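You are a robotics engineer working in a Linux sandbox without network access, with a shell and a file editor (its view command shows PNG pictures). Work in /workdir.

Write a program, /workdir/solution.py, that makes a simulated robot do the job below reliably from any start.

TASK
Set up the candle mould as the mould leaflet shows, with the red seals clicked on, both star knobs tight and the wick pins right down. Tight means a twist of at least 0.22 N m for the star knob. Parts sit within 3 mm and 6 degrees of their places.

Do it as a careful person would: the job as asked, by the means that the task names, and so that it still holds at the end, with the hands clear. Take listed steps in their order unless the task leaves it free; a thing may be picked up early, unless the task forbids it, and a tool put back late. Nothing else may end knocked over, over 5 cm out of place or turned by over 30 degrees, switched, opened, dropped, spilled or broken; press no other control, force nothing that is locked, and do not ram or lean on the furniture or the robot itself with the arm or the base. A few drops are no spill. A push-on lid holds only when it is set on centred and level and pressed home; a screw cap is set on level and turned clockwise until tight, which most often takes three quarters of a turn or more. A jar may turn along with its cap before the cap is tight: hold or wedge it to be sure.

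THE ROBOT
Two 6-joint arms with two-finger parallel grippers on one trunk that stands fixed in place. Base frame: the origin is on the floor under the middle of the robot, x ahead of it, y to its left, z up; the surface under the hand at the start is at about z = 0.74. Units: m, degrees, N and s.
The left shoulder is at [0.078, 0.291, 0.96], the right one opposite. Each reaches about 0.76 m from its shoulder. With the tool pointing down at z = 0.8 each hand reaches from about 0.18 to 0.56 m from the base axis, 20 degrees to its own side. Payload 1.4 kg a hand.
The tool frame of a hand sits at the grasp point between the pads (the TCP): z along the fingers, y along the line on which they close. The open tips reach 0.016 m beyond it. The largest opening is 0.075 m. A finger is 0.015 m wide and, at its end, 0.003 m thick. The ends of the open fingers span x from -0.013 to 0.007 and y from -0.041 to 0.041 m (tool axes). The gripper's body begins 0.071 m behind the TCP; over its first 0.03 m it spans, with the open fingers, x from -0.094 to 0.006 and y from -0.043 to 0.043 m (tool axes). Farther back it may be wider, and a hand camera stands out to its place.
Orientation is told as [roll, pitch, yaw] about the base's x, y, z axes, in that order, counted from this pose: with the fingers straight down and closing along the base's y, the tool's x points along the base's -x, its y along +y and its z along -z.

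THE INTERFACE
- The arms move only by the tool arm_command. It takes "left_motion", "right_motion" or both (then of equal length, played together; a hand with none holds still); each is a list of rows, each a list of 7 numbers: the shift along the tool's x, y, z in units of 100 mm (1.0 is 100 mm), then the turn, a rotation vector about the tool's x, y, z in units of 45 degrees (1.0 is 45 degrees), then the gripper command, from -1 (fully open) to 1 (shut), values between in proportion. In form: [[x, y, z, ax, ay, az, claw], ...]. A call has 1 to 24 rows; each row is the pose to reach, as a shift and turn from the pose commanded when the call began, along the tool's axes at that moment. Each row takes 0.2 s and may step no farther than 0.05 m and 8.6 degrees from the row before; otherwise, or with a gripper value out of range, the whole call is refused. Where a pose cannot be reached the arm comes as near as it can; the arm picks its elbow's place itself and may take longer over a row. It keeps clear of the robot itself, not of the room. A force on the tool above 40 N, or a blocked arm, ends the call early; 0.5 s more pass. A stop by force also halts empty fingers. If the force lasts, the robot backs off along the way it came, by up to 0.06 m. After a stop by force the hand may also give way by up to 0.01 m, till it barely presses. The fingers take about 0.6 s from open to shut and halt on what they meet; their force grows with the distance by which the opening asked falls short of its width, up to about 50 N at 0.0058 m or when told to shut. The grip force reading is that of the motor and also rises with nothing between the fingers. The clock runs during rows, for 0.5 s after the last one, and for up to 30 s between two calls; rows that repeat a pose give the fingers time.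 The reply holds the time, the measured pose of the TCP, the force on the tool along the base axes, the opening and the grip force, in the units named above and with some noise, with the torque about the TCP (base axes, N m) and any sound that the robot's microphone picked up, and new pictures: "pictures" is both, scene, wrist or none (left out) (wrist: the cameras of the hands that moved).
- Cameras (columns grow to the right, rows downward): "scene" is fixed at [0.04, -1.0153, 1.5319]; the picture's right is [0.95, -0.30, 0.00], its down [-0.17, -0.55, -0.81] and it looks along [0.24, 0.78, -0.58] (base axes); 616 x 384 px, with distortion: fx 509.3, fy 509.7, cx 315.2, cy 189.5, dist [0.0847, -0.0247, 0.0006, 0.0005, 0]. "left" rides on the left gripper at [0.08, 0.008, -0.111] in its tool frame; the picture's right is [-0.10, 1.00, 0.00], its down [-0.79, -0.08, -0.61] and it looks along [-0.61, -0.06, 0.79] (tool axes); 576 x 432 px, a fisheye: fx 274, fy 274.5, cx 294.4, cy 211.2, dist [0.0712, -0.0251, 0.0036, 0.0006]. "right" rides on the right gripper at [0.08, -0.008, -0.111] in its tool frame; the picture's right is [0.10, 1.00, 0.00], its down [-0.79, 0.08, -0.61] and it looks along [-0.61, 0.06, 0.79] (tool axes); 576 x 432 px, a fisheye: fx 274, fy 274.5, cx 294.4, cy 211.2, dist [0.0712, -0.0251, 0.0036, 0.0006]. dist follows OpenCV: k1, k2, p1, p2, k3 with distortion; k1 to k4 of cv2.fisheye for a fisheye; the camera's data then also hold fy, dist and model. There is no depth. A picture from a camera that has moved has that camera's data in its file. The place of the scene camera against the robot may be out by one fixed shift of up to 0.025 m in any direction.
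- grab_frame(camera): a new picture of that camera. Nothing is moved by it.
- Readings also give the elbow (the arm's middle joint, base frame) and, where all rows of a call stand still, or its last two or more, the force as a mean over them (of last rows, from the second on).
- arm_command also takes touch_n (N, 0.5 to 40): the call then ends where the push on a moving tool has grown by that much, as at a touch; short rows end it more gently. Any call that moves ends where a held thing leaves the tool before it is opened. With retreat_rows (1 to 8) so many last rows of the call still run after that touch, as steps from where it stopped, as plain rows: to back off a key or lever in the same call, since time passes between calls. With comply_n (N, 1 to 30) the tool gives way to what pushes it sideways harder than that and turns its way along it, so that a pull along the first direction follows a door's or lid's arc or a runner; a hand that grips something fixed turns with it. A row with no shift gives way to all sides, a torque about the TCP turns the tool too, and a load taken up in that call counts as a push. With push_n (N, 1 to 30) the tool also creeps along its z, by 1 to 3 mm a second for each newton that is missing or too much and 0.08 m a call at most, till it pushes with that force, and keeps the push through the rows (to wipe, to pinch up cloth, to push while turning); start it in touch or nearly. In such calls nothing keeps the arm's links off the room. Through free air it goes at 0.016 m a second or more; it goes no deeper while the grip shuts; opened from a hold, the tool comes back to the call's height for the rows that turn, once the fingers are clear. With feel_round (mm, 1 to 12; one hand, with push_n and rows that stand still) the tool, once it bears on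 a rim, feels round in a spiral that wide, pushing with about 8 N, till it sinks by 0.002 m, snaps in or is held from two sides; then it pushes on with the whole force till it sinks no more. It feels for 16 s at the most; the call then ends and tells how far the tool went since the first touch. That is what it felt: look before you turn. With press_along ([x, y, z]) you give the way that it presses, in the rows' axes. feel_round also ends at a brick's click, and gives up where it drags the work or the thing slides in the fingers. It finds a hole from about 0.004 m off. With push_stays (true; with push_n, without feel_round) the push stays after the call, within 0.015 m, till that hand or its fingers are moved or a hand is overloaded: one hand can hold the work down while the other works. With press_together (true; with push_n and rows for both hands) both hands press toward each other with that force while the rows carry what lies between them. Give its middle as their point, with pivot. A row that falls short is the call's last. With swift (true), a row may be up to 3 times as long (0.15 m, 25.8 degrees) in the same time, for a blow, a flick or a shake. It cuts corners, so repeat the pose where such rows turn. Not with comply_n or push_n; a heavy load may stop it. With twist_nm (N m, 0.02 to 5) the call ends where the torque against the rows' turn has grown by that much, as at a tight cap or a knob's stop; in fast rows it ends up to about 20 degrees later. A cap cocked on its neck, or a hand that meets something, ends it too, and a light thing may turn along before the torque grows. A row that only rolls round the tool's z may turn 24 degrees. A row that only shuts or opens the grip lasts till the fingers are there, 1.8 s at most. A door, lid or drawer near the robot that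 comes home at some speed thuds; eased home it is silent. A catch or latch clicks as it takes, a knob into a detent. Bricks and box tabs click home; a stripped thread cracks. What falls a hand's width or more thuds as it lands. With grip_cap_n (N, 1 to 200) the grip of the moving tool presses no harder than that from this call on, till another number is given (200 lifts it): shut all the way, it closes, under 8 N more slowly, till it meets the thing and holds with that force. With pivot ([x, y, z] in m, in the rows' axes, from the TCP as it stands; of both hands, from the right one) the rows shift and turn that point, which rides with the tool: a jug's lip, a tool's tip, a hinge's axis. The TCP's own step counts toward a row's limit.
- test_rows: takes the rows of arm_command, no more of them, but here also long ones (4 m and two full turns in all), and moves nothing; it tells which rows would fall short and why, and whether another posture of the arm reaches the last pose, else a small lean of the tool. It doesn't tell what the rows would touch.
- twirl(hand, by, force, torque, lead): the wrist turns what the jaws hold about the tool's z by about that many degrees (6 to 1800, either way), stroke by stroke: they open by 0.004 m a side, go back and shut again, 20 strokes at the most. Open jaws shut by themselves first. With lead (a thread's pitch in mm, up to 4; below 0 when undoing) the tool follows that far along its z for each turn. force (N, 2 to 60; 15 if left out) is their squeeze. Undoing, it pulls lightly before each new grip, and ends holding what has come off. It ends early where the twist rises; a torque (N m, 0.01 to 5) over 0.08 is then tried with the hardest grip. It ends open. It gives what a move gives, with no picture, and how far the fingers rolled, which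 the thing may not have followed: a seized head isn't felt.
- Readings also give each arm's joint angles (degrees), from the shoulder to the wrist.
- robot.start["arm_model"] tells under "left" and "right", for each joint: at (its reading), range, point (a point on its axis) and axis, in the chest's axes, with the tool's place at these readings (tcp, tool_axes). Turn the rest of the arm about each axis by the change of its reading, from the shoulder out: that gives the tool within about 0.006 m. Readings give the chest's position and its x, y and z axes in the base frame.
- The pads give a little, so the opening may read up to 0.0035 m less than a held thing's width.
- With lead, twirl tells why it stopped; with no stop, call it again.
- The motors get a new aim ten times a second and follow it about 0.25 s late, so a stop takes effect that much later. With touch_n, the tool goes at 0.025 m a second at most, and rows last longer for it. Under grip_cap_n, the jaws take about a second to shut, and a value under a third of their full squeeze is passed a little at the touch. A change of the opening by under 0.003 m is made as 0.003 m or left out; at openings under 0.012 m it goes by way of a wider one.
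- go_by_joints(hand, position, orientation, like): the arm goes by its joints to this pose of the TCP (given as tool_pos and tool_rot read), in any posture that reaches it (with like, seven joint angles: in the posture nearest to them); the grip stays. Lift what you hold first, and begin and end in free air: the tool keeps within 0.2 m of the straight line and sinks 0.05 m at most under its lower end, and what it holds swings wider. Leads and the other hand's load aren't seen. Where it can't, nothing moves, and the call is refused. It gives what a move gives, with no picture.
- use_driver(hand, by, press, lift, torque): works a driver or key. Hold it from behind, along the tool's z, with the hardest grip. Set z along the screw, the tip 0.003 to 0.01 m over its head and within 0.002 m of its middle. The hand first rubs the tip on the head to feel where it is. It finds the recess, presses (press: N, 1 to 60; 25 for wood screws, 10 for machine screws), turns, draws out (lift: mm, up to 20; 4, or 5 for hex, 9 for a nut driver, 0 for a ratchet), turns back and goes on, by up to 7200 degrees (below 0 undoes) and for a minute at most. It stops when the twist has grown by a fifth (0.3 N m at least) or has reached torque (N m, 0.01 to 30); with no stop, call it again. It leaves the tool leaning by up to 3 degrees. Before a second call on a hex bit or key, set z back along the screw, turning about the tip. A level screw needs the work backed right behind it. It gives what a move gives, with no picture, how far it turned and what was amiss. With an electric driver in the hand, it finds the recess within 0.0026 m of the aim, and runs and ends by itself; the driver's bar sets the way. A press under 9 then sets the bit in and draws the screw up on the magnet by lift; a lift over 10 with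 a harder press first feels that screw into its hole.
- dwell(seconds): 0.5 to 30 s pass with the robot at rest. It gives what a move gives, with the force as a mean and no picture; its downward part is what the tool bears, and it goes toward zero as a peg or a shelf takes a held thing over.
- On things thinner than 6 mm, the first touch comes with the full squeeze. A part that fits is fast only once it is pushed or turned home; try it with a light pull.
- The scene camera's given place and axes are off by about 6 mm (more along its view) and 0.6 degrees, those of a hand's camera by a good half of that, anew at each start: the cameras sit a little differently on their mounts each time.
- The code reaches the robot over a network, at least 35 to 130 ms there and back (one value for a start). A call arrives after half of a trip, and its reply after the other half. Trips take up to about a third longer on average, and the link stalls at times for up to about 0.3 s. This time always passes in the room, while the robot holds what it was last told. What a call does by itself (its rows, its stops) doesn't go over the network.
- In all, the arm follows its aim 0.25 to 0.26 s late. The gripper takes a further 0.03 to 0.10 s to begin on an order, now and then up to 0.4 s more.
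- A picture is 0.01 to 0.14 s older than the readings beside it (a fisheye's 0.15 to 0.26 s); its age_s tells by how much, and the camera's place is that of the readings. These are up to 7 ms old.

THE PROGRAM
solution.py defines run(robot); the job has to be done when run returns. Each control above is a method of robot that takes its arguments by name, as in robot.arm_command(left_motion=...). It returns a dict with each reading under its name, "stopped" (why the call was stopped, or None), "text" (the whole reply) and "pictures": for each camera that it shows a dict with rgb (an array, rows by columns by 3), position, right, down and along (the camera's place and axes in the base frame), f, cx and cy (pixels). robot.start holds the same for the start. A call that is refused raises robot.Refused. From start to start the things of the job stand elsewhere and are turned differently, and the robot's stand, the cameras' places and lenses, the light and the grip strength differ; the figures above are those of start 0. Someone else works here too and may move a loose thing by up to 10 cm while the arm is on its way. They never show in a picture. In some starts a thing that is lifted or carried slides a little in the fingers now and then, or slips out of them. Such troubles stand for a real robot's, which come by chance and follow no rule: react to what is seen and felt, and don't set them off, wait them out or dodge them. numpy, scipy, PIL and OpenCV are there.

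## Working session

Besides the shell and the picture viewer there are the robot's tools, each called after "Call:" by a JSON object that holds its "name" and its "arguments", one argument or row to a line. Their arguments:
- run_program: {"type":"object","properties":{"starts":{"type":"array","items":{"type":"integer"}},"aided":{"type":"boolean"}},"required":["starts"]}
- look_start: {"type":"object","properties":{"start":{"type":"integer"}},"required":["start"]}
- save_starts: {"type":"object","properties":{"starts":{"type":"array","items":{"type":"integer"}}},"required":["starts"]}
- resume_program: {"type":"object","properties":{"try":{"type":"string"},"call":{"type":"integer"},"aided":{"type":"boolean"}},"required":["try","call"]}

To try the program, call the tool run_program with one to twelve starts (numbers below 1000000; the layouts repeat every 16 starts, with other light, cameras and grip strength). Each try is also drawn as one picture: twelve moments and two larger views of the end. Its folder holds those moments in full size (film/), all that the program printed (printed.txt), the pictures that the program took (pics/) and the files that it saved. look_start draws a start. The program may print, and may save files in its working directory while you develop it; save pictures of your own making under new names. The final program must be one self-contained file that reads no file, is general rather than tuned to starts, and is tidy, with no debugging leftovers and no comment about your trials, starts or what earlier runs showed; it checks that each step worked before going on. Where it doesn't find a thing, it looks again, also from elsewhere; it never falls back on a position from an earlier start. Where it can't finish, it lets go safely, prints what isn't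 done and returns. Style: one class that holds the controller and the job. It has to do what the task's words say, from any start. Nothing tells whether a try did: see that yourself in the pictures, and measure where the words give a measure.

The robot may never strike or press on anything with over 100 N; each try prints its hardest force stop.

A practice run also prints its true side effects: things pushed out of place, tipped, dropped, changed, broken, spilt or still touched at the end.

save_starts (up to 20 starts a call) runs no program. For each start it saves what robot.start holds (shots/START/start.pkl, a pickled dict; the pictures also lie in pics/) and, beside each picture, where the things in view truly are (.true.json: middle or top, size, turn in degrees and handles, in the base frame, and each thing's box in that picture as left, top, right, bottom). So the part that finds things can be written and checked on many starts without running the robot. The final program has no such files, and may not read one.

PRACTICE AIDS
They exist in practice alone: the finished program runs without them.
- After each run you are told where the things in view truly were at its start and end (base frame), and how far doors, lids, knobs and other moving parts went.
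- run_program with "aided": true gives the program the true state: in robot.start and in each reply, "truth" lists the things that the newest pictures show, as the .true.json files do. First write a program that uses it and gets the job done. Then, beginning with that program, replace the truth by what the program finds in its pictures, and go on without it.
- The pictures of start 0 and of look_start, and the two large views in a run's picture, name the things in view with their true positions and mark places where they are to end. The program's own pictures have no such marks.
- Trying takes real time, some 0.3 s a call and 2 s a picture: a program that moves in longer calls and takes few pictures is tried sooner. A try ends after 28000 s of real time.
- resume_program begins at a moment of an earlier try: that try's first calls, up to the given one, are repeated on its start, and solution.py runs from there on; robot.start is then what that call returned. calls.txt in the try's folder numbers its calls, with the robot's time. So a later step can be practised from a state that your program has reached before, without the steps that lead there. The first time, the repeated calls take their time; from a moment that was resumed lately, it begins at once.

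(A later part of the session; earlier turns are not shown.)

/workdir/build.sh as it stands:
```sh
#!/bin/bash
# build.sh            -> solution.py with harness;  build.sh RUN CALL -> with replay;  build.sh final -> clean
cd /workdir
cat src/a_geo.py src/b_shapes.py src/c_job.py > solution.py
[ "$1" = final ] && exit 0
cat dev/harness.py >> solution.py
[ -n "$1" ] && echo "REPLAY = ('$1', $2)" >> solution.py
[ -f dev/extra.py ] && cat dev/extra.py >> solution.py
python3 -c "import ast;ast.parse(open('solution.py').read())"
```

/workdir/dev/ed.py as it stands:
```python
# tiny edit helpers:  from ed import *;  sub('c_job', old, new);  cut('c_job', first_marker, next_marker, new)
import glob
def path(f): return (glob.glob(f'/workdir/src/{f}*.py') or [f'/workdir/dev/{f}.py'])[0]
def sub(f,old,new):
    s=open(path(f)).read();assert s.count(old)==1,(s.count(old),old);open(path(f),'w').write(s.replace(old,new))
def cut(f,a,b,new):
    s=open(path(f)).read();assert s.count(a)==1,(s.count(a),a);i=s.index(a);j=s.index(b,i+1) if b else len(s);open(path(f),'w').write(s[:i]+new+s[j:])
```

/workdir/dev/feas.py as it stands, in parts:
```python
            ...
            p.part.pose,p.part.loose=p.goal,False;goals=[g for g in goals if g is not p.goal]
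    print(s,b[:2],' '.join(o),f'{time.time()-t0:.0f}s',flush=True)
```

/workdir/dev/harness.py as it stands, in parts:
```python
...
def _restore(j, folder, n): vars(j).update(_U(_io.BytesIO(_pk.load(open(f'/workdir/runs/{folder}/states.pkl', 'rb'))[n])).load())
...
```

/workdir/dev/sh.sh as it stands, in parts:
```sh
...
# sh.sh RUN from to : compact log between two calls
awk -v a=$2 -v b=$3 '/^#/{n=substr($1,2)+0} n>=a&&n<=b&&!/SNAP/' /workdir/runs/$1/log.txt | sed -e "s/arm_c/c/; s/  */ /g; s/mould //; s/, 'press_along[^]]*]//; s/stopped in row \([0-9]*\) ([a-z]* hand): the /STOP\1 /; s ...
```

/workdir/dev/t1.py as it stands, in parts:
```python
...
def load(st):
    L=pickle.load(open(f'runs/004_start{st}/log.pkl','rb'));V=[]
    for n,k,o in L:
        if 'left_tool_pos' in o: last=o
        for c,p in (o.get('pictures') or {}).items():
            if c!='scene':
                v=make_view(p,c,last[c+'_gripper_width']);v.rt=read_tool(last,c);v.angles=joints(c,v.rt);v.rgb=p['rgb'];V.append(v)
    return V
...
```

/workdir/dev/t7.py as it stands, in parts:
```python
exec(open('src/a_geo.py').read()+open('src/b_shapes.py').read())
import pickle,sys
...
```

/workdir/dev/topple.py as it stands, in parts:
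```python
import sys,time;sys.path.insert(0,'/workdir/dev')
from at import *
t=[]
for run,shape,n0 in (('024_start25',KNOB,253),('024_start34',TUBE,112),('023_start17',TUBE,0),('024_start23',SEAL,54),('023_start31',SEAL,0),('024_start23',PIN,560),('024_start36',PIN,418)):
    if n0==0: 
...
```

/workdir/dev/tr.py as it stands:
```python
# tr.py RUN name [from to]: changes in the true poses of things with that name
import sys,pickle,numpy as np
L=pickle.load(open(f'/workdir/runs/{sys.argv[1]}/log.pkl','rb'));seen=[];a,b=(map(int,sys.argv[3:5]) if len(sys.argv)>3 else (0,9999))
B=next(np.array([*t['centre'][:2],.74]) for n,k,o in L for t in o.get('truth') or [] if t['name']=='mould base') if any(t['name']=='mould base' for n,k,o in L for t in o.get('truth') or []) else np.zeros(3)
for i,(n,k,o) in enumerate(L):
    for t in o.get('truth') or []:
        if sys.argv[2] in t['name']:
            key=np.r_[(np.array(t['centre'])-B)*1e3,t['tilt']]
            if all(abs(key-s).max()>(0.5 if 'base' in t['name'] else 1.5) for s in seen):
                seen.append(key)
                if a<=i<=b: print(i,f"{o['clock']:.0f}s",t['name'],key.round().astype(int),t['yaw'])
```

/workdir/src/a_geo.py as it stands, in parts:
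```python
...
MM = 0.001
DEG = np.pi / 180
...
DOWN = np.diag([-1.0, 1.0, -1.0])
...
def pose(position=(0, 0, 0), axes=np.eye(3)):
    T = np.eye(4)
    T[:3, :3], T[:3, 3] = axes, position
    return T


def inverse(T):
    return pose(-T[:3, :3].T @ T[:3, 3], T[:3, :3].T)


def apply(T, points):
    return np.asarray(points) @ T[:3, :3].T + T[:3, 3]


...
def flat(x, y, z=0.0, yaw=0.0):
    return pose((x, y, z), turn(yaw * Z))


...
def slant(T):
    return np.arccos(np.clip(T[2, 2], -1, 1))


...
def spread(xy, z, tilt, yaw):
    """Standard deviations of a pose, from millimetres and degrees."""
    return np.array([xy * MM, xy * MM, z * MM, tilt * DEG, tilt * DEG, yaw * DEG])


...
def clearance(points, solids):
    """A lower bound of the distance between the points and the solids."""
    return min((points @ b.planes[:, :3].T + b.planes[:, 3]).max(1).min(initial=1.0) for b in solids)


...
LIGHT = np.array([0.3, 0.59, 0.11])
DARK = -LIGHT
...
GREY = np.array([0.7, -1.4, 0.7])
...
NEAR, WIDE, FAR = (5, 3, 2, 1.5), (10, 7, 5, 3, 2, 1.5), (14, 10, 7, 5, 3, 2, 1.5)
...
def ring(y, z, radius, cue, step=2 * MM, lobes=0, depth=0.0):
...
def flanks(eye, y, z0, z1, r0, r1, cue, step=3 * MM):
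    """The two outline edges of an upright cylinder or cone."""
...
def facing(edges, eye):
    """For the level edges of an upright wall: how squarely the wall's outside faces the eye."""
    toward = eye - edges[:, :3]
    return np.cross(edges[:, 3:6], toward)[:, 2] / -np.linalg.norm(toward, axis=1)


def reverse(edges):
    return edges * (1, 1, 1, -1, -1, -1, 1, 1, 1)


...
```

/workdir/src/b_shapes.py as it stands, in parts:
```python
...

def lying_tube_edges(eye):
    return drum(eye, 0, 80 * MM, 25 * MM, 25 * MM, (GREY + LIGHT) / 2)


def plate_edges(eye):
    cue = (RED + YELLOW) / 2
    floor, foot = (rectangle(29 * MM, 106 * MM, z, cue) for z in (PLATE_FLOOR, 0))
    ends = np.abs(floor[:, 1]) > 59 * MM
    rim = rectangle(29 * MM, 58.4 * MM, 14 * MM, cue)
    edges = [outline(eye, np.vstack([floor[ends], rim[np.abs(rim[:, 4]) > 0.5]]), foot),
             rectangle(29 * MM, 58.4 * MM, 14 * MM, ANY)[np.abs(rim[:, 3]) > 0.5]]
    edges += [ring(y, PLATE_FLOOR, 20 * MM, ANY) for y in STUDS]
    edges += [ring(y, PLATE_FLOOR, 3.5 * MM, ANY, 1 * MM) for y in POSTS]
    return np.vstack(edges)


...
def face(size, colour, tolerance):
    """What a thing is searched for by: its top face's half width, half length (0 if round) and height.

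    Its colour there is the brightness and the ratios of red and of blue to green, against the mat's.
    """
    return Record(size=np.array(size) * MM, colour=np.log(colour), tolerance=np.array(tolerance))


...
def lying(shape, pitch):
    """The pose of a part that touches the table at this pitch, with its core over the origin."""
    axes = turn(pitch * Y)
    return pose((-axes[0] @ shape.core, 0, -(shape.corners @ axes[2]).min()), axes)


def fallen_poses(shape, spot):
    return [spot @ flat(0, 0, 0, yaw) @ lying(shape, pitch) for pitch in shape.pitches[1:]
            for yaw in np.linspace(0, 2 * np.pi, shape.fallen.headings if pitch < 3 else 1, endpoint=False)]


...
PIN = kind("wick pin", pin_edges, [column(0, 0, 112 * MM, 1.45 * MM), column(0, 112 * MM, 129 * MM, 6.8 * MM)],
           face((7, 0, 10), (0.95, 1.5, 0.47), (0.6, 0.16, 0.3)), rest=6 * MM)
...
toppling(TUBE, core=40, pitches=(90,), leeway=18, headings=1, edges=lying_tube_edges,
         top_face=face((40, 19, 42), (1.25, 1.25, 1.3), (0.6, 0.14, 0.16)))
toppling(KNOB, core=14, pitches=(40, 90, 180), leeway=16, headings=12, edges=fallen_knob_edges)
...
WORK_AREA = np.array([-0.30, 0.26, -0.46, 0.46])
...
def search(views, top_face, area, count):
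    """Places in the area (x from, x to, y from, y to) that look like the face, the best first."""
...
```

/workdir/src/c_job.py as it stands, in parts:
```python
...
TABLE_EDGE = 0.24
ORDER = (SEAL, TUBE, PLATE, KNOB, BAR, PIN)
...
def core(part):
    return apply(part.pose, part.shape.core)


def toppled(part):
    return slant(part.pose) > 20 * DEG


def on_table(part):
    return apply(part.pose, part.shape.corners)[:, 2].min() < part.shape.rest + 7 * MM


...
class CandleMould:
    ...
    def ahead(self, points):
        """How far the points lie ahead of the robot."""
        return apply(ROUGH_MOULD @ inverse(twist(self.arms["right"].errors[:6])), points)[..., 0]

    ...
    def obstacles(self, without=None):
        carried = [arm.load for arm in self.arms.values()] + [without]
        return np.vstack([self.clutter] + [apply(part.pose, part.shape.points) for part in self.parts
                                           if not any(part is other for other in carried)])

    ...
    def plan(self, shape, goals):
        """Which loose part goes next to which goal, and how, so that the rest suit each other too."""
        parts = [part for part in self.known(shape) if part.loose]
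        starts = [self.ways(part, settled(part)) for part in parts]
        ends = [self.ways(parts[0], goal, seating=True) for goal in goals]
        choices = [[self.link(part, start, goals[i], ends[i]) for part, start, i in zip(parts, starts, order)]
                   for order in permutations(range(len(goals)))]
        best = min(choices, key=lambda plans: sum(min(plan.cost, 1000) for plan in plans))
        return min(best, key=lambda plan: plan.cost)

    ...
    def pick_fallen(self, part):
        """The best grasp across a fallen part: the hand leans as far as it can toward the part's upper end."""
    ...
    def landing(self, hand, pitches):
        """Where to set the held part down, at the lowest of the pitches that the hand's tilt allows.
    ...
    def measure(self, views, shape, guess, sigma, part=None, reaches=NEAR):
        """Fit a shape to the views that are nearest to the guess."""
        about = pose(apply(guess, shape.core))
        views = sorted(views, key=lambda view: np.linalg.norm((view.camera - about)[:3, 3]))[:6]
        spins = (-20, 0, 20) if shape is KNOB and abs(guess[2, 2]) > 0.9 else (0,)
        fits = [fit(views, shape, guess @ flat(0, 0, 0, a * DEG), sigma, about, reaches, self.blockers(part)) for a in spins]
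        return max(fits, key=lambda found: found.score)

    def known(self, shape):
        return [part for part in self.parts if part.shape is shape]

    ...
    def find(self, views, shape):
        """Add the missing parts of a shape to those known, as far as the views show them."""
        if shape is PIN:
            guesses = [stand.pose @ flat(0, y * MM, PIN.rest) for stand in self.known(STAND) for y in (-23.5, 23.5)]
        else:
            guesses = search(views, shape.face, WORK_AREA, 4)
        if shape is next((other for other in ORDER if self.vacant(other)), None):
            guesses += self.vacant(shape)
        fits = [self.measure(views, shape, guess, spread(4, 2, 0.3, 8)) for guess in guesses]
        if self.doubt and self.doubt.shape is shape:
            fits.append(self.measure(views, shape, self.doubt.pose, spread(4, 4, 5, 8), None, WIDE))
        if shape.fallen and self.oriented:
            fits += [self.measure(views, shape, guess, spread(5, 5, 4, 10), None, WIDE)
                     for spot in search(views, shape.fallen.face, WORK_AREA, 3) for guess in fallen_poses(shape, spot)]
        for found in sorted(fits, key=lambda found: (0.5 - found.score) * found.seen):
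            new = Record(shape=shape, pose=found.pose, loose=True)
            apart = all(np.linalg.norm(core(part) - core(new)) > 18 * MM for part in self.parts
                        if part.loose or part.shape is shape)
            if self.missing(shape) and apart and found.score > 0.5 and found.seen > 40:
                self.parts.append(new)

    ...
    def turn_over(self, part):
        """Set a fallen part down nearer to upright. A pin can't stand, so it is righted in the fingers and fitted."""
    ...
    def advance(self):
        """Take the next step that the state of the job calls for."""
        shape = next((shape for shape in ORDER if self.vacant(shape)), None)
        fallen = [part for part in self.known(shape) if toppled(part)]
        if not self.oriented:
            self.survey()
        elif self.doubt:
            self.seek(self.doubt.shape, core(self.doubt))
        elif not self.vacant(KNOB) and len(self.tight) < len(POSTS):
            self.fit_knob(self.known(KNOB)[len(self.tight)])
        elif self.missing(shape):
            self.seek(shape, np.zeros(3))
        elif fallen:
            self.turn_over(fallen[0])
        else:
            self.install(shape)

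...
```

View /workdir/v/a.png

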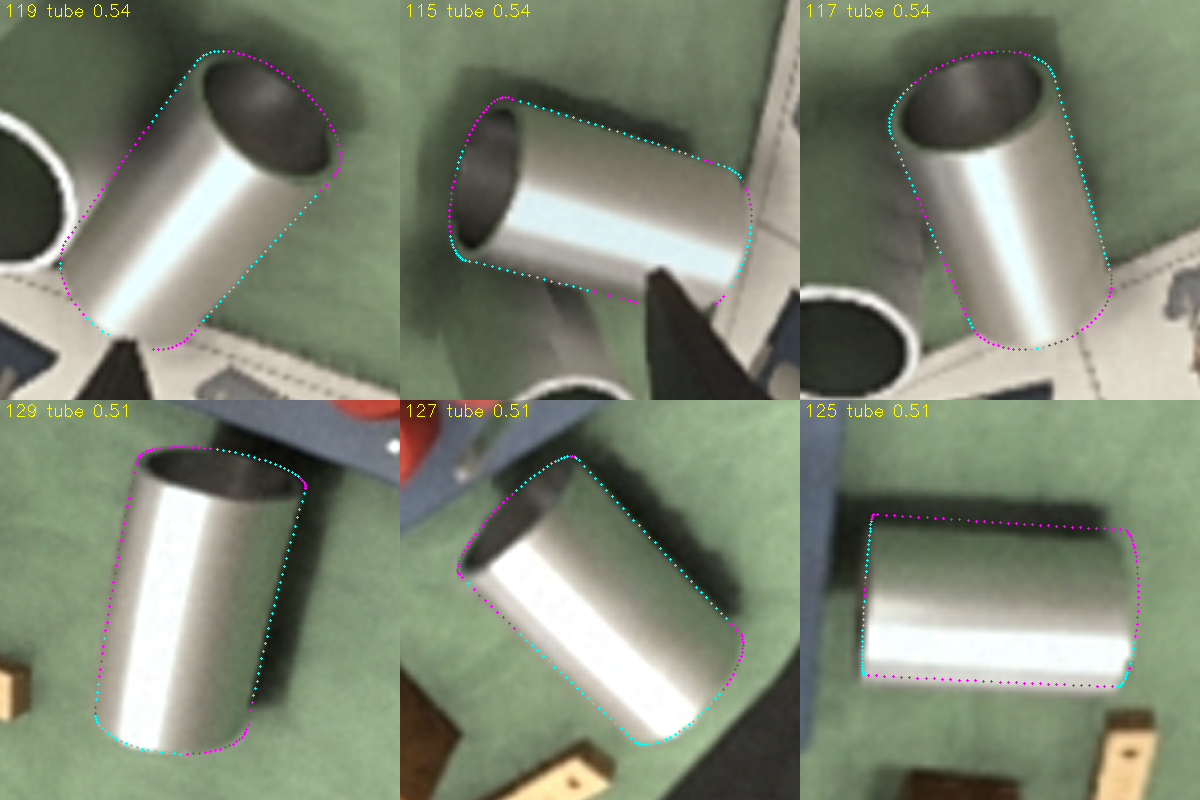

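```bash
cd /workdir && cat > /tmp/e3.py <<'EOF'
import sys;sys.path.insert(0,'/workdir/dev')
from ed import *
cut('b_shapes','def lying_tube_edges','def plate_edges','''def lying_tube_edges(eye):
    top, foot, bore = ring(0, 80 * MM, 25 * MM, LIGHT), ring(0, 0, 25 * MM, LIGHT), 21.8 * MM
    edges = [reverse(top[facing(top, eye) > 0.4]), foot[facing(foot, eye) > 0.4],
             flanks(eye, 0, 0, 80 * MM, 25 * MM, 25 * MM, (GREY + LIGHT) / 2)]
    if abs(eye[2] - 40 * MM) > 40 * MM + 0.25 * np.hypot(*eye[:2]):
        edges.append(ring(0, 80 * MM, bore, DARK, 4 * MM) if eye[2] > 0 else reverse(ring(0, 0, bore, DARK, 4 * MM)))
    return np.vstack(edges)


''')
sub('b_shapes','face((40, 19, 42), (1.25, 1.25, 1.3), (0.6, 0.14, 0.16))','face((40, 13, 47), (1.55, 1.13, 1.26), (0.35, 0.12, 0.12))')
sub('c_job','''            fits += [self.measure(views, shape, guess, spread(5, 5, 4, 10), None, WIDE)
                     for spot in search(views, shape.fallen.face, WORK_AREA, 3) for guess in fallen_poses(shape, spot)]
''','''            spots = [spot for spot in search(views, shape.fallen.face, WORK_AREA, 12)
                     if np.linalg.norm((self.clutter - spot[:3, 3])[:, :2], axis=1).min(initial=1) > 8 * MM]
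            fits += [self.measure(views, shape, guess, spread(5, 5, 4, 10), None, WIDE)
                     for spot in spots[:3] for guess in fallen_poses(shape, spot)]
''')
EOF
python3 /tmp/e3.py; sed -i "s/('024_start36',PIN,418)/('024_start36',PIN,455)/" dev/topple.py; python3 dev/topple.py
```

```text
024_start25 [256, 258, 260] 8s 102 [([-73.0, -160.0, 10.0], -92.0, 0), ([-71.0, -74.0, 12.0], -89.0, 40)]
   found [-71. -75.  15.] slant 40 az 120 0.81/264 alt [(np.float64(0.47), 202, 0), (np.float64(0.44), 204, 0)]
   found [ -72. -159.   11.] slant 0 az -117 0.81/262 alt [(np.float64(0.47), 294, 177), (np.float64(0.46), 296, 177)]
   others [(np.float64(0.42), 121), (np.float64(0.35), 81)]
024_start34 [115, 117, 119] 2s 10 [([184.0, 79.0, 25.0], 70.0, 90), ([161.0, 34.0, 40.0], 73.0, 0)]
   found [161.  36.  41.] slant 0 az 116 0.93/544 alt []
   found [183.  81.  27.] slant 91 az -20 0.63/395 alt []
   others [(np.float64(0.23), 151), (np.float64(0.22), 237)]
023_start17 [125, 127, 129] 1s 9 [([91.0, -10.0, 25.0], -90.0, 90), ([162.0, 188.0, 40.0], 69.0, 0)]
   found [161. 190.  42.] slant 0 az -52 0.70/499 alt []
   found [90. -6. 28.] slant 91 az -1 0.59/392 alt []
   others [(np.float64(0.29), 188), (np.float64(0.23), 237)]
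024_start23 [57, 59, 61] 3s 31 [([98.0, 226.0, 10.0], -48.0, 180), ([-3.0, 171.0, 10.0], -143.0, 0)]
   found [ -3. 172.  14.] slant 0 az 127 0.92/270 alt [(np.float64(0.65), 307, 176), (np.float64(0.47), 240, 86)]
   found [ 97. 227.  15.] slant 178 az -65 0.79/326 alt [(np.float64(0.61), 281, 0), (np.float64(0.53), 254, 90)]
   others [(np.float64(0.18), 281), (np.float64(0.08), 72)]
023_start31 [86, 88, 90] 2s 29 []
   found [-37. 233.  13.] slant 174 az -60 0.80/328 alt [(np.float64(0.56), 279, 0), (np.float64(0.48), 252, 72)]
   others [(np.float64(0.09), 133)]
024_start23 [566, 568, 570] 7s 112 [([125.0, -112.0, 5.0], 72.0, 87), ([1.0, -29.0, 85.0], -88.0, 0)]
   found [ 121. -113.   10.] slant 87 az -1 0.82/382 alt [(np.float64(0.48), 377, 85), (np.float64(0.48), 376, 87)]
   others [(np.float64(1.0), 2), (np.float64(0.67), 3)]
024_start36 [455, 457, 459] 3s 41 [([-6.0, -226.0, 5.0], 78.0, 87), ([126.0, -267.0, 71.0], -89.0, 2)]
   found [ 125. -266.   72.] slant 1 az 134 0.96/297 alt []
   found [  -5. -226.    8.] slant 87 az 163 0.94/263 alt [(np.float64(0.58), 116, 87), (np.float64(0.58), 113, 88)]
   others [(np.float64(0.37), 27), (np.float64(0.13), 31)]
```

```bash
cd /workdir && sed -i 's/part.shape.rest + 7 \* MM/part.shape.rest + 8 * MM/' src/c_job.py && cat > dev/feas2.py <<'EOF'
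# righting feasibility: feas2.py SHAPE runs...
import sys,time,glob;sys.path.insert(0,'/workdir/dev')
from at import *
shape=globals()[sys.argv[1]];rng=np.random.default_rng(int(sys.argv[2]))
RUNS=['022_start16','023_start17','023_start18','023_start19','023_start20','024_start21','023_start22','024_start23','024_start24','024_start25','024_start26','024_start27','024_start28','024_start29','024_start30','023_start31']
def d(T): return Rotation.from_matrix(T[:3,:3]@DOWN).as_euler('ZYX')/DEG
for run in RUNS[::int(sys.argv[3]) if len(sys.argv)>3 else 1]:
    import pickle
    S=pickle.load(open(f'/workdir/runs/{run}/states.pkl','rb'));j=object.__new__(CandleMould);rp._restore(j,run,min(S));t0=time.time()
    j.clutter=j.clutter[j.ahead(j.clutter)>TABLE_EDGE]
    for sh in ORDER[:ORDER.index(shape)]:
        for p,T in zip(j.known(sh),sh.places): p.pose,p.loose=T,False
    if not j.known(shape): continue
    p=j.known(shape)[0];home=p.pose[:3,3]*(1,1,0);pts=j.obstacles(without=p)
    while True:
        c=home*rng.uniform(.2,1.1)+rng.normal(0,.04,3)*(1,1,0);p.pose=flat(*c,rng.uniform(0,6.28))@lying(shape,rng.choice(shape.pitches[1:]))
        if clearance(apply(inverse(p.pose),pts),shape.solids)>3*MM and j.ahead(c)>.25 and np.linalg.norm((pts-c)[:,:2],axis=1).min()>8*MM: break
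    o=[f'{np.round(c[:2]*1e3)} {slant(p.pose)/DEG:.0f}']
    for k in range(5):
        if not toppled(p): break
        try: pick=j.pick_fallen(p)
        except LookupError: o.append('NO PICK');break
        a=j.arms[pick.hand];a.load,a.held=p,inverse(pick.tools[0])@pick.pose
        b=j.landing(pick.hand,[0]) if shape is PIN else Record(cost=np.inf)
        if b.cost==np.inf: b=j.landing(pick.hand,shape.pitches[shape is PIN:])
        a.load=None
        o.append(f'| {pick.hand[0]} t{-d(pick.tools[0])[1]:.0f} c{pick.cost:.0f}')
        if b.cost==np.inf: o.append('NO LANDING');break
        P=b.tools[0]@a.held;p.pose=P;o.append(f'> t{-d(b.tools[0])[1]:.0f} {slant(P)/DEG:.0f}>{b.pitch/DEG:.0f} {np.round(core(p)[:2]*1e3)} c{b.cost:.0f}')
        p.pose=flat(*core(p)[:2],0,np.arctan2(P[1,2],P[0,2]))@lying(shape,b.pitch)
    print(run[4:],*o,f'{time.time()-t0:.0f}s',flush=True)
EOF
(timeout 560 python3 dev/feas2.py SEAL 1 2 > /tmp/f1.txt 2>&1 & timeout 560 python3 dev/feas2.py TUBE 1 2 > /tmp/f2.txt 2>&1; wait); cat /tmp/f1.txt /tmp/f2.txt
```

```text
start16 [-32. 157.] 93 | r t23 c165 > t23 93>93 [-50. 200.] c285 | l t-29 c123 > t46 18>0 [-50. 200.] c44 4s
start18 [  2. 151.] 93 | r t7 c223 > t7 93>93 [ 150. -100.] c285 | r t39 c127 > t-36 18>0 [-100. -250.] c46 4s
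start20 [ 13. 228.] 93 | l t47 c108 > t-37 9>0 [  0. 200.] c27 2s
start22 [-85. 128.] 93 | r t27 c151 > t27 93>93 [-100.    0.] c283 | r t47 c113 > t-37 9>0 [-150.  -50.] c24 4s
start24 [-25. 192.] 180 | l t43 c296 > t-35 102>93 [  0. 350.] c309 | r t47 c107 > t-37 9>0 [ -50. -200.] c25 4s
start26 [ -1. 269.] 180 | l t-33 c282 > t45 102>93 [-100.  350.] c310 | l t-41 c100 > t43 9>0 [ 50. 250.] c26 5s
start28 [-78. 160.] 93 | l t-41 c92 > t43 9>0 [-50. 200.] c25 2s
start30 [112.  64.] 93 NO PICK 0s
start16 [101.  55.] 90 | l t51 c97 > t-39 0>0 [ -0. 200.] c8 2s
start18 [127. 113.] 90 | l t51 c94 > t-39 0>0 [  0. 200.] c8 2s
start20 [-77. -47.] 90 | r t-37 c115 > t53 0>0 [  0. 200.] c6 2s
start22 [ 63. 144.] 90 | l t19 c166 > t-53 18>0 [-50. 200.] c44 2s
start24 [ 74. 170.] 90 | l t51 c94 > t-39 0>0 [  0. 200.] c8 1s
start26 [149. 140.] 90 NO PICK 0s
start28 [95. 52.] 90 | l t23 c191 > t-49 18>0 [-50. 200.] c44 2s
start30 [-107.  -45.] 90 | r t-37 c98 > t53 0>0 [150.   0.] c6 2s
```

```bash
cd /workdir && cat > /tmp/e4.py <<'EOF'
import sys;sys.path.insert(0,'/workdir/dev')
from ed import *
sub('c_job','''        parts = [part for part in self.known(shape) if part.loose]
        starts''','''        parts = [part for part in self.known(shape) if part.loose and not toppled(part)]
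        starts''')
sub('c_job','''        fallen = [part for part in self.known(shape) if toppled(part)]
''','''        loose = [part for part in self.known(shape) if part.loose]
''')
sub('c_job','''        elif fallen:
            self.turn_over(fallen[0])''','''        elif all(map(toppled, loose)):
            self.turn_over(loose[0])''')
EOF
python3 /tmp/e4.py; ./build.sh
```

```text
(no output)
```

Call:
{"name": "run_program", "arguments": {
  "starts": [23,25,34],
  "aided": true
}}

```text
start 23: the program ran to its end; ended at 826 s after 408 calls; force stops 0; side effects: none; picture: runs/025_start23/film.png
truly, at the start (base frame, m): mould tube middle [0.616, -0.061, 0.78], turned 150.0 degrees; wick pin middle [0.616, -0.236, 0.811], turned -117.0 degrees; mould tube middle [0.395, -0.118, 0.78], turned 119.0 degrees; wick pin middle [0.594, -0.277, 0.811], turned -117.0 degrees; pouring plate middle [0.311, -0.037, 0.747], turned -92.0 degrees; wick bar middle [0.399, -0.302, 0.746], turned 119.0 degrees; mould seal middle [0.567, 0.156, 0.75], turned -179.0 degrees; star knob middle [0.529, -0.24, 0.75], turned -94.0 degrees; mould seal middle [0.482, 0.096, 0.75], turned -143.0 degrees; star knob middle [0.525, -0.335, 0.75], turned -67.0 degrees; wing nut middle [0.51, -0.626, 0.885], turned -90.0 degrees; scrap tray middle [0.47, -0.51, 0.752], turned -90.0 degrees; mould base middle [0.485, -0.075, 0.806], turned -90.0 degrees; reed cap middle [0.51, -0.755, 0.863], turned -90.0 degrees; rusty reed middle [0.51, -0.755, 0.815], turned -90.0 degrees
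truly, at the end (base frame, m): 
Trying again: the seal does not sit right.
Trying again: the right arm was stopped: stopped in row 4 (right hand): the held thing left the tool; the commanded pose is now the measured one.
Trying again: the star knob does not show in the fingers.
Trying again: the star knob is not where it was.
Trying again: the star knob is not where it was.
Trying again: the star knob is not where it was.
Trying again: the star knob is not where it was.
Trying again: the star knob is not where it was.
Trying again: the star knob is not where it was.
Trying again: the star knob is not where it was.
Trying again: the star knob is not where it was.
Not done: 1 x star knob to fit, 1 x wick bar to fit, 2 x wick pin to fit, 2 x star knob to tighten.

start 25: the program ran to its end; ended at 1096 s after 519 calls; force stops 0; side effects: none; picture: runs/025_start25/film.png
truly, at the start (base frame, m): mould tube middle [0.536, 0.156, 0.78], turned -94.0 degrees; wick pin middle [0.573, -0.237, 0.811], turned -102.0 degrees; mould tube middle [0.543, -0.092, 0.78], turned -104.0 degrees; wick pin middle [0.561, -0.282, 0.811], turned -102.0 degrees; pouring plate middle [0.294, -0.249, 0.747], turned 91.0 degrees; wick bar middle [0.303, 0.011, 0.746], turned 81.0 degrees; mould seal middle [0.439, 0.165, 0.75], turned -102.0 degrees; star knob middle [0.364, -0.234, 0.75], turned -92.0 degrees; mould seal middle [0.52, 0.026, 0.75], turned -93.0 degrees; star knob middle [0.467, -0.294, 0.75], turned -112.0 degrees; wing nut middle [0.46, -0.626, 0.885], turned -90.0 degrees; scrap tray middle [0.42, -0.51, 0.752], turned -90.0 degrees; brass link middle [0.513, 0.463, 0.76], turned -90.0 degrees; brass link middle [0.513, 0.507, 0.76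], turned -90.0 degrees; reed cap middle [0.46, -0.755, 0.863], turned -90.0 degrees; rusty reed middle [0.46, -0.755, 0.815], turned -90.0 degrees
truly, at the end (base frame, m): mould tube middle [0.435, -0.044, 0.794], turned -153.0 degrees; wick pin middle [0.435, -0.044, 0.825], turned -76.0 degrees; mould tube middle [0.434, -0.106, 0.794], turned 148.0 degrees; wick pin middle [0.436, -0.104, 0.825], turned -71.0 degrees; pouring plate middle [0.436, -0.075, 0.842], turned 90.0 degrees; wick bar middle [0.435, -0.074, 0.866], turned 90.0 degrees; star knob middle [0.434, 0.018, 0.85], turned -75.0 degrees; star knob middle [0.435, -0.168, 0.85], turned -56.0 degrees; wing nut middle [0.46, -0.626, 0.885], turned -90.0 degrees; scrap tray middle [0.42, -0.51, 0.752], turned -90.0 degrees; brass link middle [0.513, 0.463, 0.76], turned -90.0 degrees; brass link middle [0.513, 0.507, 0.76], turned -90.0 degrees; reed cap middle [0.46, -0.755, 0.863], turned -90.0 degrees; rusty reed middle [0.46, -0.755, 0.815], turned -90.0 degrees
Trying again: the seal does not sit right.
The candle mould is set up.

start 34: the program ran to its end; ended at 1019 s after 480 calls; force stops 0; side effects: none; picture: runs/025_start34/film.png
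truly, at the start (base frame, m): mould tube middle [0.506, 0.086, 0.78], turned -56.0 degrees; wick pin middle [0.478, -0.271, 0.811], turned -108.0 degrees; mould tube middle [0.549, -0.036, 0.78], turned 71.0 degrees; wick pin middle [0.462, -0.315, 0.811], turned -108.0 degrees; pouring plate middle [0.231, 0.041, 0.747], turned -79.0 degrees; wick bar middle [0.209, -0.28, 0.746], turned 92.0 degrees; mould seal middle [0.476, 0.196, 0.75], turned -110.0 degrees; star knob middle [0.494, -0.108, 0.75], turned 10.0 degrees; mould seal middle [0.365, 0.117, 0.75], turned -167.0 degrees; star knob middle [0.364, -0.36, 0.75], turned 14.0 degrees; wing nut middle [0.41, -0.626, 0.885], turned -90.0 degrees; scrap tray middle [0.37, -0.51, 0.752], turned -90.0 degrees; pin block middle [0.47, -0.293, 0.762], turned -108.0 degrees; mould base middle [0.385, -0.075, 0.806], turned -90.0 degrees; reed cap middle [0.41, -0.755, 0.863], turned -90.0 degrees; rusty reed middle [0.41, -0.755, 0.815], turned -90.0 degrees
truly, at the end (base frame, m): mould tube middle [0.384, -0.045, 0.794], turned 92.0 degrees; wick pin middle [0.384, -0.044, 0.825], turned -60.0 degrees; mould tube middle [0.384, -0.104, 0.794], turned 94.0 degrees; wick pin middle [0.384, -0.105, 0.825], turned -73.0 degrees; pouring plate middle [0.383, -0.075, 0.842], turned -90.0 degrees; wick bar middle [0.384, -0.075, 0.866], turned 90.0 degrees; mould seal middle [0.384, -0.044, 0.764], turned 115.0 degrees; star knob middle [0.384, 0.019, 0.85], turned 75.0 degrees; star knob middle [0.384, -0.167, 0.85], turned 32.0 degrees; wing nut middle [0.41, -0.626, 0.885], turned -90.0 degrees; scrap tray middle [0.37, -0.51, 0.752], turned -90.0 degrees; brass link middle [0.463, 0.463, 0.76], turned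 -90.0 degrees; brass link middle [0.463, 0.507, 0.76], turned -90.0 degrees; reed cap middle [0.41, -0.755, 0.863], turned -90.0 degrees; pin block middle [0.471, -0.292, 0.762], turned -108.0 degrees; rusty reed middle [0.41, -0.755, 0.815], turned -90.0 degrees
Trying again: the seal is not where it was.
The candle mould is set up.
```

```bash
cd /workdir; for r in 25 34 23; do echo == $r; grep -n "^!!\|^>> install\|^>> seek\|^>> turn_over\|^   plan\|left the" runs/025_start$r/log.txt | cut -c1-150 | head -48; done
```

```text
== 25
118:>> install seal
121:   plan cost 19 left tilt 0 from [5 241] to [0 30]
181:>> install seal
184:   plan cost 51 right tilt 20 from [85 102] to [0 -30]
282:!! check the seal does not sit right
283:!! fit_part the seal does not sit right
284:!! install the seal does not sit right
285:>> seek seal
327:   plan found False [0 30 23] slant 0 az 0
328:   plan found True [2 -26 28] slant 9 az 50
329:>> install seal
332:   plan cost 38 right tilt 15 from [1 -27] to [0 -30]
425:>> install tube
428:   plan cost 18 right tilt 0 from [107 -16] to [0 -30]
486:>> install tube
489:   plan cost 27 left tilt 15 from [102 230] to [0 30]
555:>> install pouring plate
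558:   plan cost 19 right tilt 5 from [-141 -174] to [0 0]
614:>> install star knob
617:   plan cost 6 right tilt 0 from [32 -219] to [0 -93]
706:>> install star knob
709:   plan cost 22 right tilt 15 from [-72 -159] to [0 93]
962:>> install wick bar
965:   plan cost 8 right tilt 0 from [-132 85] to [0 0]
1034:>> install wick pin
1037:   plan cost 21 right tilt 20 from [126 -208] to [0 -30]
1152:>> install wick pin
1155:   plan cost 25 right tilt 25 from [137 -162] to [0 30]
== 34
114:>> install seal
117:   plan cost 5 left tilt 0 from [91 272] to [0 30]
193:>> install seal
196:   plan cost 23 right tilt 15 from [-20 192] to [0 -30]
208:!! take the seal is not where it was
209:!! install the seal is not where it was
210:>> seek seal
253:   plan found False [0 30 23] slant 0 az 0
254:   plan found True [-5 254 10] slant 0 az -153
255:>> install seal
258:   plan cost 41 left tilt 0 from [-5 254] to [0 -30]
361:>> install tube
364:   plan cost 6 left tilt 0 from [120 162] to [0 30]
484:>> install tube
487:   plan cost 28 right tilt 25 from [163 41] to [0 -30]
589:>> install pouring plate
592:   plan cost 50 left tilt 16 from [-153 116] to [0 0]
649:>> install star knob
652:   plan cost 1 right tilt 0 from [-21 -285] to [0 -93]
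728:>> install star knob
731:   plan cost 6 right tilt 0 from [109 -33] to [0 93]
965:>> install wick bar
968:   plan cost 47 right tilt 8 from [-176 -205] to [0 0]
1029:>> install wick pin
1032:   plan cost 15 right tilt 15 from [77 -241] to [0 -30]
1107:>> install wick pin
1110:   plan cost 17 right tilt 15 from [93 -195] to [0 30]
== 23
116:>> install seal
119:   plan cost 40 left tilt 15 from [82 231] to [0 30]
221:!! check the seal does not sit right
222:!! fit_part the seal does not sit right
223:!! install the seal does not sit right
224:>> seek seal
269:   plan found True [-3 171 10] slant 0 az -41
270:   plan found True [4 26 32] slant 9 az -66
271:>> install seal
274:   plan cost 35 right tilt 10 from [3 27] to [0 -30]
362:>> install seal
365:   plan cost 44 left tilt 15 from [-3 171] to [0 30]
473:>> install tube
476:   plan cost 6 right tilt 0 from [-90 -42] to [0 -30]
537:>> install tube
540:   plan cost 80 right tilt 40 from [131 14] to [0 30]
634:>> install pouring plate
637:   plan cost 30 right tilt 0 from [-174 38] to [0 0]
709:>> install star knob
712:   plan cost 12 right tilt 10 from [40 -259] to [0 -93]
740:#247 475s r arm_c16  [37.7 -257.9 137.0] [-37 -10 -0] load[43.0 -261.7 115.5][-0.3 -0.2 -36.4] F [0 -1 -0] [0.02 -0.01 0.02] w0.0 40N stopped in r
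741:!! bring the right arm was stopped: stopped in row 4 (right hand): the held thing left the tool; the commanded pose is now the measured one
742:!! fit_part the right arm was stopped: stopped in row 4 (right hand): the held thing left the tool; the commanded pose is now the measured one
743:!! install the right arm was stopped: stopped in row 4 (right hand): the held thing left the tool; the commanded pose is now the measured one
745:>> seek star knob
862:   plan found True [44 -164 14] slant 0 az -115
863:   plan found True [114 -447 20] slant 58 az 0
864:>> install star knob
867:   plan cost 48 right tilt 0 from [44 -164] to [0 -93]
901:!! line_up the star knob does not show in the fingers
902:!! bring the star knob does not show in the fingers
903:!! fit_part the star knob does not show in the fingers
904:!! install the star knob does not show in the fingers
907:   plan landing cost 5 right 0 [-151 -2 20][60 -0 0]
914:>> seek star knob
1026:   plan found True [114 -447 20] slant 58 az 0
1027:   plan found True [-151 -3 17] slant 3 az 15
1028:>> install star knob
1031:   plan cost 11 right tilt 0 from [-152 -3] to [0 -93]
1104:>> turn_over star knob
1107:   plan pick_fallen cost 164 right 0 [106 -447 23][0 -31 0]
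1116:!! take the star knob is not where it was
1117:!! turn_over the star knob is not where it was
1118:>> seek star knob
1225:   plan found False [0 -93 120] slant 0 az 0
1226:   plan found True [116 -448 15] slant 115 az -180
1227:>> turn_over star knob
1230:   plan pick_fallen cost 152 right 0 [106 -448 21][0 -47 -0]
```

```bash
cd /workdir && python3 dev/tr.py 025_start23 knob 240 420 | tail -12; grep -n "^>> check" runs/025_start23/log.txt | head -1; sed -n 150,222p runs/025_start23/log.txt | grep -v SNAP | sed -e "s/arm_c/c/; s/  */ /g; s/mould //; s/, 'press_along[^]]*]//" | cut -c1-230 | tail -42
```

```text
245 473s star knob [  41 -261   28    0] -67.0
210:>> check left seal
 true seal [0 32 36] 137.0 1 foot 26
 fit base v[64] s0.42/249 b0.3 [0.5 -1.1 0.3][-0.2 0.1 -0.3] d [0.5 -1.1 0.3] [-0.2 0.1 -0.3]
 fit base v[64] s0.65/255 b0.4 [0.4 -3.7 0.6][-0.1 0.2 -0.3] d [0.4 -3.7 0.6] [-0.1 0.2 -0.3]
 fit seal v[64] s0.92/82 b-0.2 [-0.1 31.5 25.2][0.1 -0.2 -60.0] d [0.9 -0.4 -0.8] [-2.2 -0.9 0.1]
#65 146s l c1 [-4.6 36.8 43.9] [-60 -13 0] load[-2.3 32.4 22.6][0.2 0.4 -60.1] F [-0 -0 0] [0.03 0.03 0.04] w41.9 52N 
 true seal [-2 32 34] 137.0 0 foot 24
#66 147s l c1P [-4.6 36.4 43.1] [-60 -13 0] load[-2.3 32.0 21.8][0.2 0.4 -60.1] F [0 -0 -1] [0.00 0.04 -0.03] w41.9 52N 
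 true seal [-2 32 32] 137.0 1 foot 22
#67 148s l c1P [-4.6 36.4 43.1] [-60 -13 0] load[-2.3 32.0 21.8][0.2 0.4 -60.1] F [2 -0 -0] [0.02 0.01 0.00] w41.9 52N 
 true seal [-2 32 32] 137.0 1 foot 22
 fit base v[67] s0.48/255 b0.4 [0.4 -0.8 0.7][-0.1 -0.0 -0.2] d [0.4 -0.8 0.7] [-0.1 -0.0 -0.2]
 fit base v[67] s0.71/256 b0.6 [0.3 -3.0 1.0][-0.1 -0.2 -0.2] d [0.3 -3.0 1.0] [-0.1 -0.2 -0.2]
 fit seal v[67] s0.93/83 b-0.3 [-2.5 32.0 21.4][0.4 1.3 -60.2] d [0.8 -0.1 -0.6] [-1.7 -0.6 0.1]
 lined [-2.5 32.0 21.4][0.4 1.3 -60.2]
#68 150s l c4 {'touch_n': 5} [0.5 33.1 41.4] [-60 -14 1] load[3.0 28.7 20.4][-0.0 -0.3 -59.8] F [-3 2 -0] [0.04 0.01 0.01] w41.9 51N stopped in row 4 (left hand): the force on the tool changed by as much as was asked; the commande
 true seal [3 27 32] 137.0 2 foot 22
#69 151s l c4 {'touch_n': 5} [-0.4 34.1 39.1] [-60 -14 1] load[2.2 29.7 18.1][0.1 -0.4 -59.8] F [-3 1 1] [-0.01 0.00 0.01] w41.9 52N stopped in row 3 (left hand): the force on the tool changed by as much as was asked; the commande
 true seal [3 27 30] 137.0 1 foot 19
#70 154s l c12 {'push_n': 28} [-0.9 34.4 31.3] [-60 -14 1] load[1.6 30.0 10.3][0.1 -0.2 -59.9] F [-3 3 27] [-0.02 0.28 -0.02] w41.9 52N 
 true seal [4 26 29] 137.0 1 foot 19
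#71 171s l c12 {'push_n': 28, 'feel_round': 3} [1.4 34.5 36.5] [-61 -15 0] load[3.8 29.7 15.6][-0.8 -0.7 -60.6] F [2 -2 10] [0.10 0.11 0.07] w41.9 52N left hand out of reach, approached as far as the arm can: row 12 (row 12: the a
 true seal [4 26 29] 136.0 0 foot 19
>> release left
#72 172s l c1 [1.0 34.3 36.9] [-61 -15 0] load[3.5 29.5 16.0][-0.7 -1.0 -60.4] F [2 -2 10] [0.07 0.11 -0.05] w41.9 52N 
 true seal [4 26 29] 136.0 1 foot 19
#73 172s l c1 [0.9 34.2 37.3] [-61 -15 0] load[3.4 29.4 16.4][-0.8 -0.8 -60.4] F [-4 2 2] [-0.04 0.01 0.02] w41.9 52N 
 true seal [4 26 29] 136.0 0 foot 19
#74 174s l c2 [-1.1 36.5 32.8] [-60 -14 0] F [2 -1 0] [-0.02 -0.01 0.00] w59.9 0N 
#75 175s l c3 [-4.2 40.2 57.3] [-60 -13 0] F [2 -2 -1] [-0.05 0.04 -0.01] w59.9 0N 
>> check left seal
#76 176s l c1P [-4.2 40.2 57.2] [-60 -13 0] F [2 -2 -1] [0.00 0.08 -0.02] w59.9 0N 
 fit base v[76] s0.74/279 b0.4 [-0.1 -0.1 0.6][0.0 -0.2 -0.0] d [-0.1 -0.1 0.6] [0.0 -0.2 -0.0]
 fit base v[76] s0.72/279 b0.5 [-0.2 -0.1 0.7][0.0 -0.2 -0.0] d [-0.2 -0.1 0.7] [0.0 -0.2 -0.0]
 fit seal v[76] s0.01/93 b-0.1 [0.5 30.2 14.2][0.5 -0.3 -60.0] d [0.5 0.2 1.0] [0.2 -0.4 -0.0]
#77 177s l c1 [-1.6 35.6 79.1] [-60 -16 1] F [-3 3 -1] [-0.04 -0.01 0.01] w59.9 0N 
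#78 178s l c1P [-1.4 35.4 79.4] [-60 -16 1] F [-2 2 -0] [-0.02 0.00 0.01] w59.9 0N 
 fit base v[78] s0.75/291 b0.4 [-1.0 0.3 -0.3][0.0 -0.0 -0.1] d [-1.0 0.3 -0.3] [0.0 -0.0 -0.1]
 fit base v[78] s0.74/290 b0.4 [-1.0 0.3 -0.3][0.0 -0.0 -0.1] d [-1.0 0.3 -0.3] [0.0 -0.0 -0.1]
 fit seal v[78] s0.01/94 b-0.1 [0.4 30.3 13.5][0.4 -0.2 -60.0] d [0.4 0.3 0.3] [0.2 -0.3 -0.0]
#79 180s l c1 [0.4 33.4 99.0] [-60 -19 2] F [-0 0 -0] [0.00 -0.02 -0.02] w59.9 0N 
!! check the seal does not sit right
!! fit_part the seal does not sit right
```

```bash
cd /workdir && cat > dev/pics.py <<'EOF'
# pics.py RUN n0 k [cols] : the k first pictures from call n0 on
import sys;sys.path.insert(0,'/workdir/dev')
import pickle,cv2,numpy as np
L=pickle.load(open(f'/workdir/runs/{sys.argv[1]}/log.pkl','rb'));t=[]
if ',' in sys.argv[2]: ns=eval(sys.argv[2])
else:
    ns=[i for i in range(int(sys.argv[2]),len(L)) if L[i][2].get('pictures')];ns=[i for i in ns if i+1 not in ns][:int(sys.argv[3])]
for n in ns:
    p=next(p for c,p in L[n][2]['pictures'].items() if c!='scene');im=cv2.imdecode(p['png'],1)[...,::-1].copy();cv2.putText(im,str(n),(4,20),0,.7,(0,255,255),2);t.append(im)
c=min(len(t),3)
while len(t)%c: t.append(0*t[0])
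cv2.imwrite('/workdir/v/a.png',np.vstack([np.hstack(t[i:i+c]) for i in range(0,len(t),c)]))
EOF
python3 dev/pics.py 025_start23 248 3
```

```text
(no output)
```

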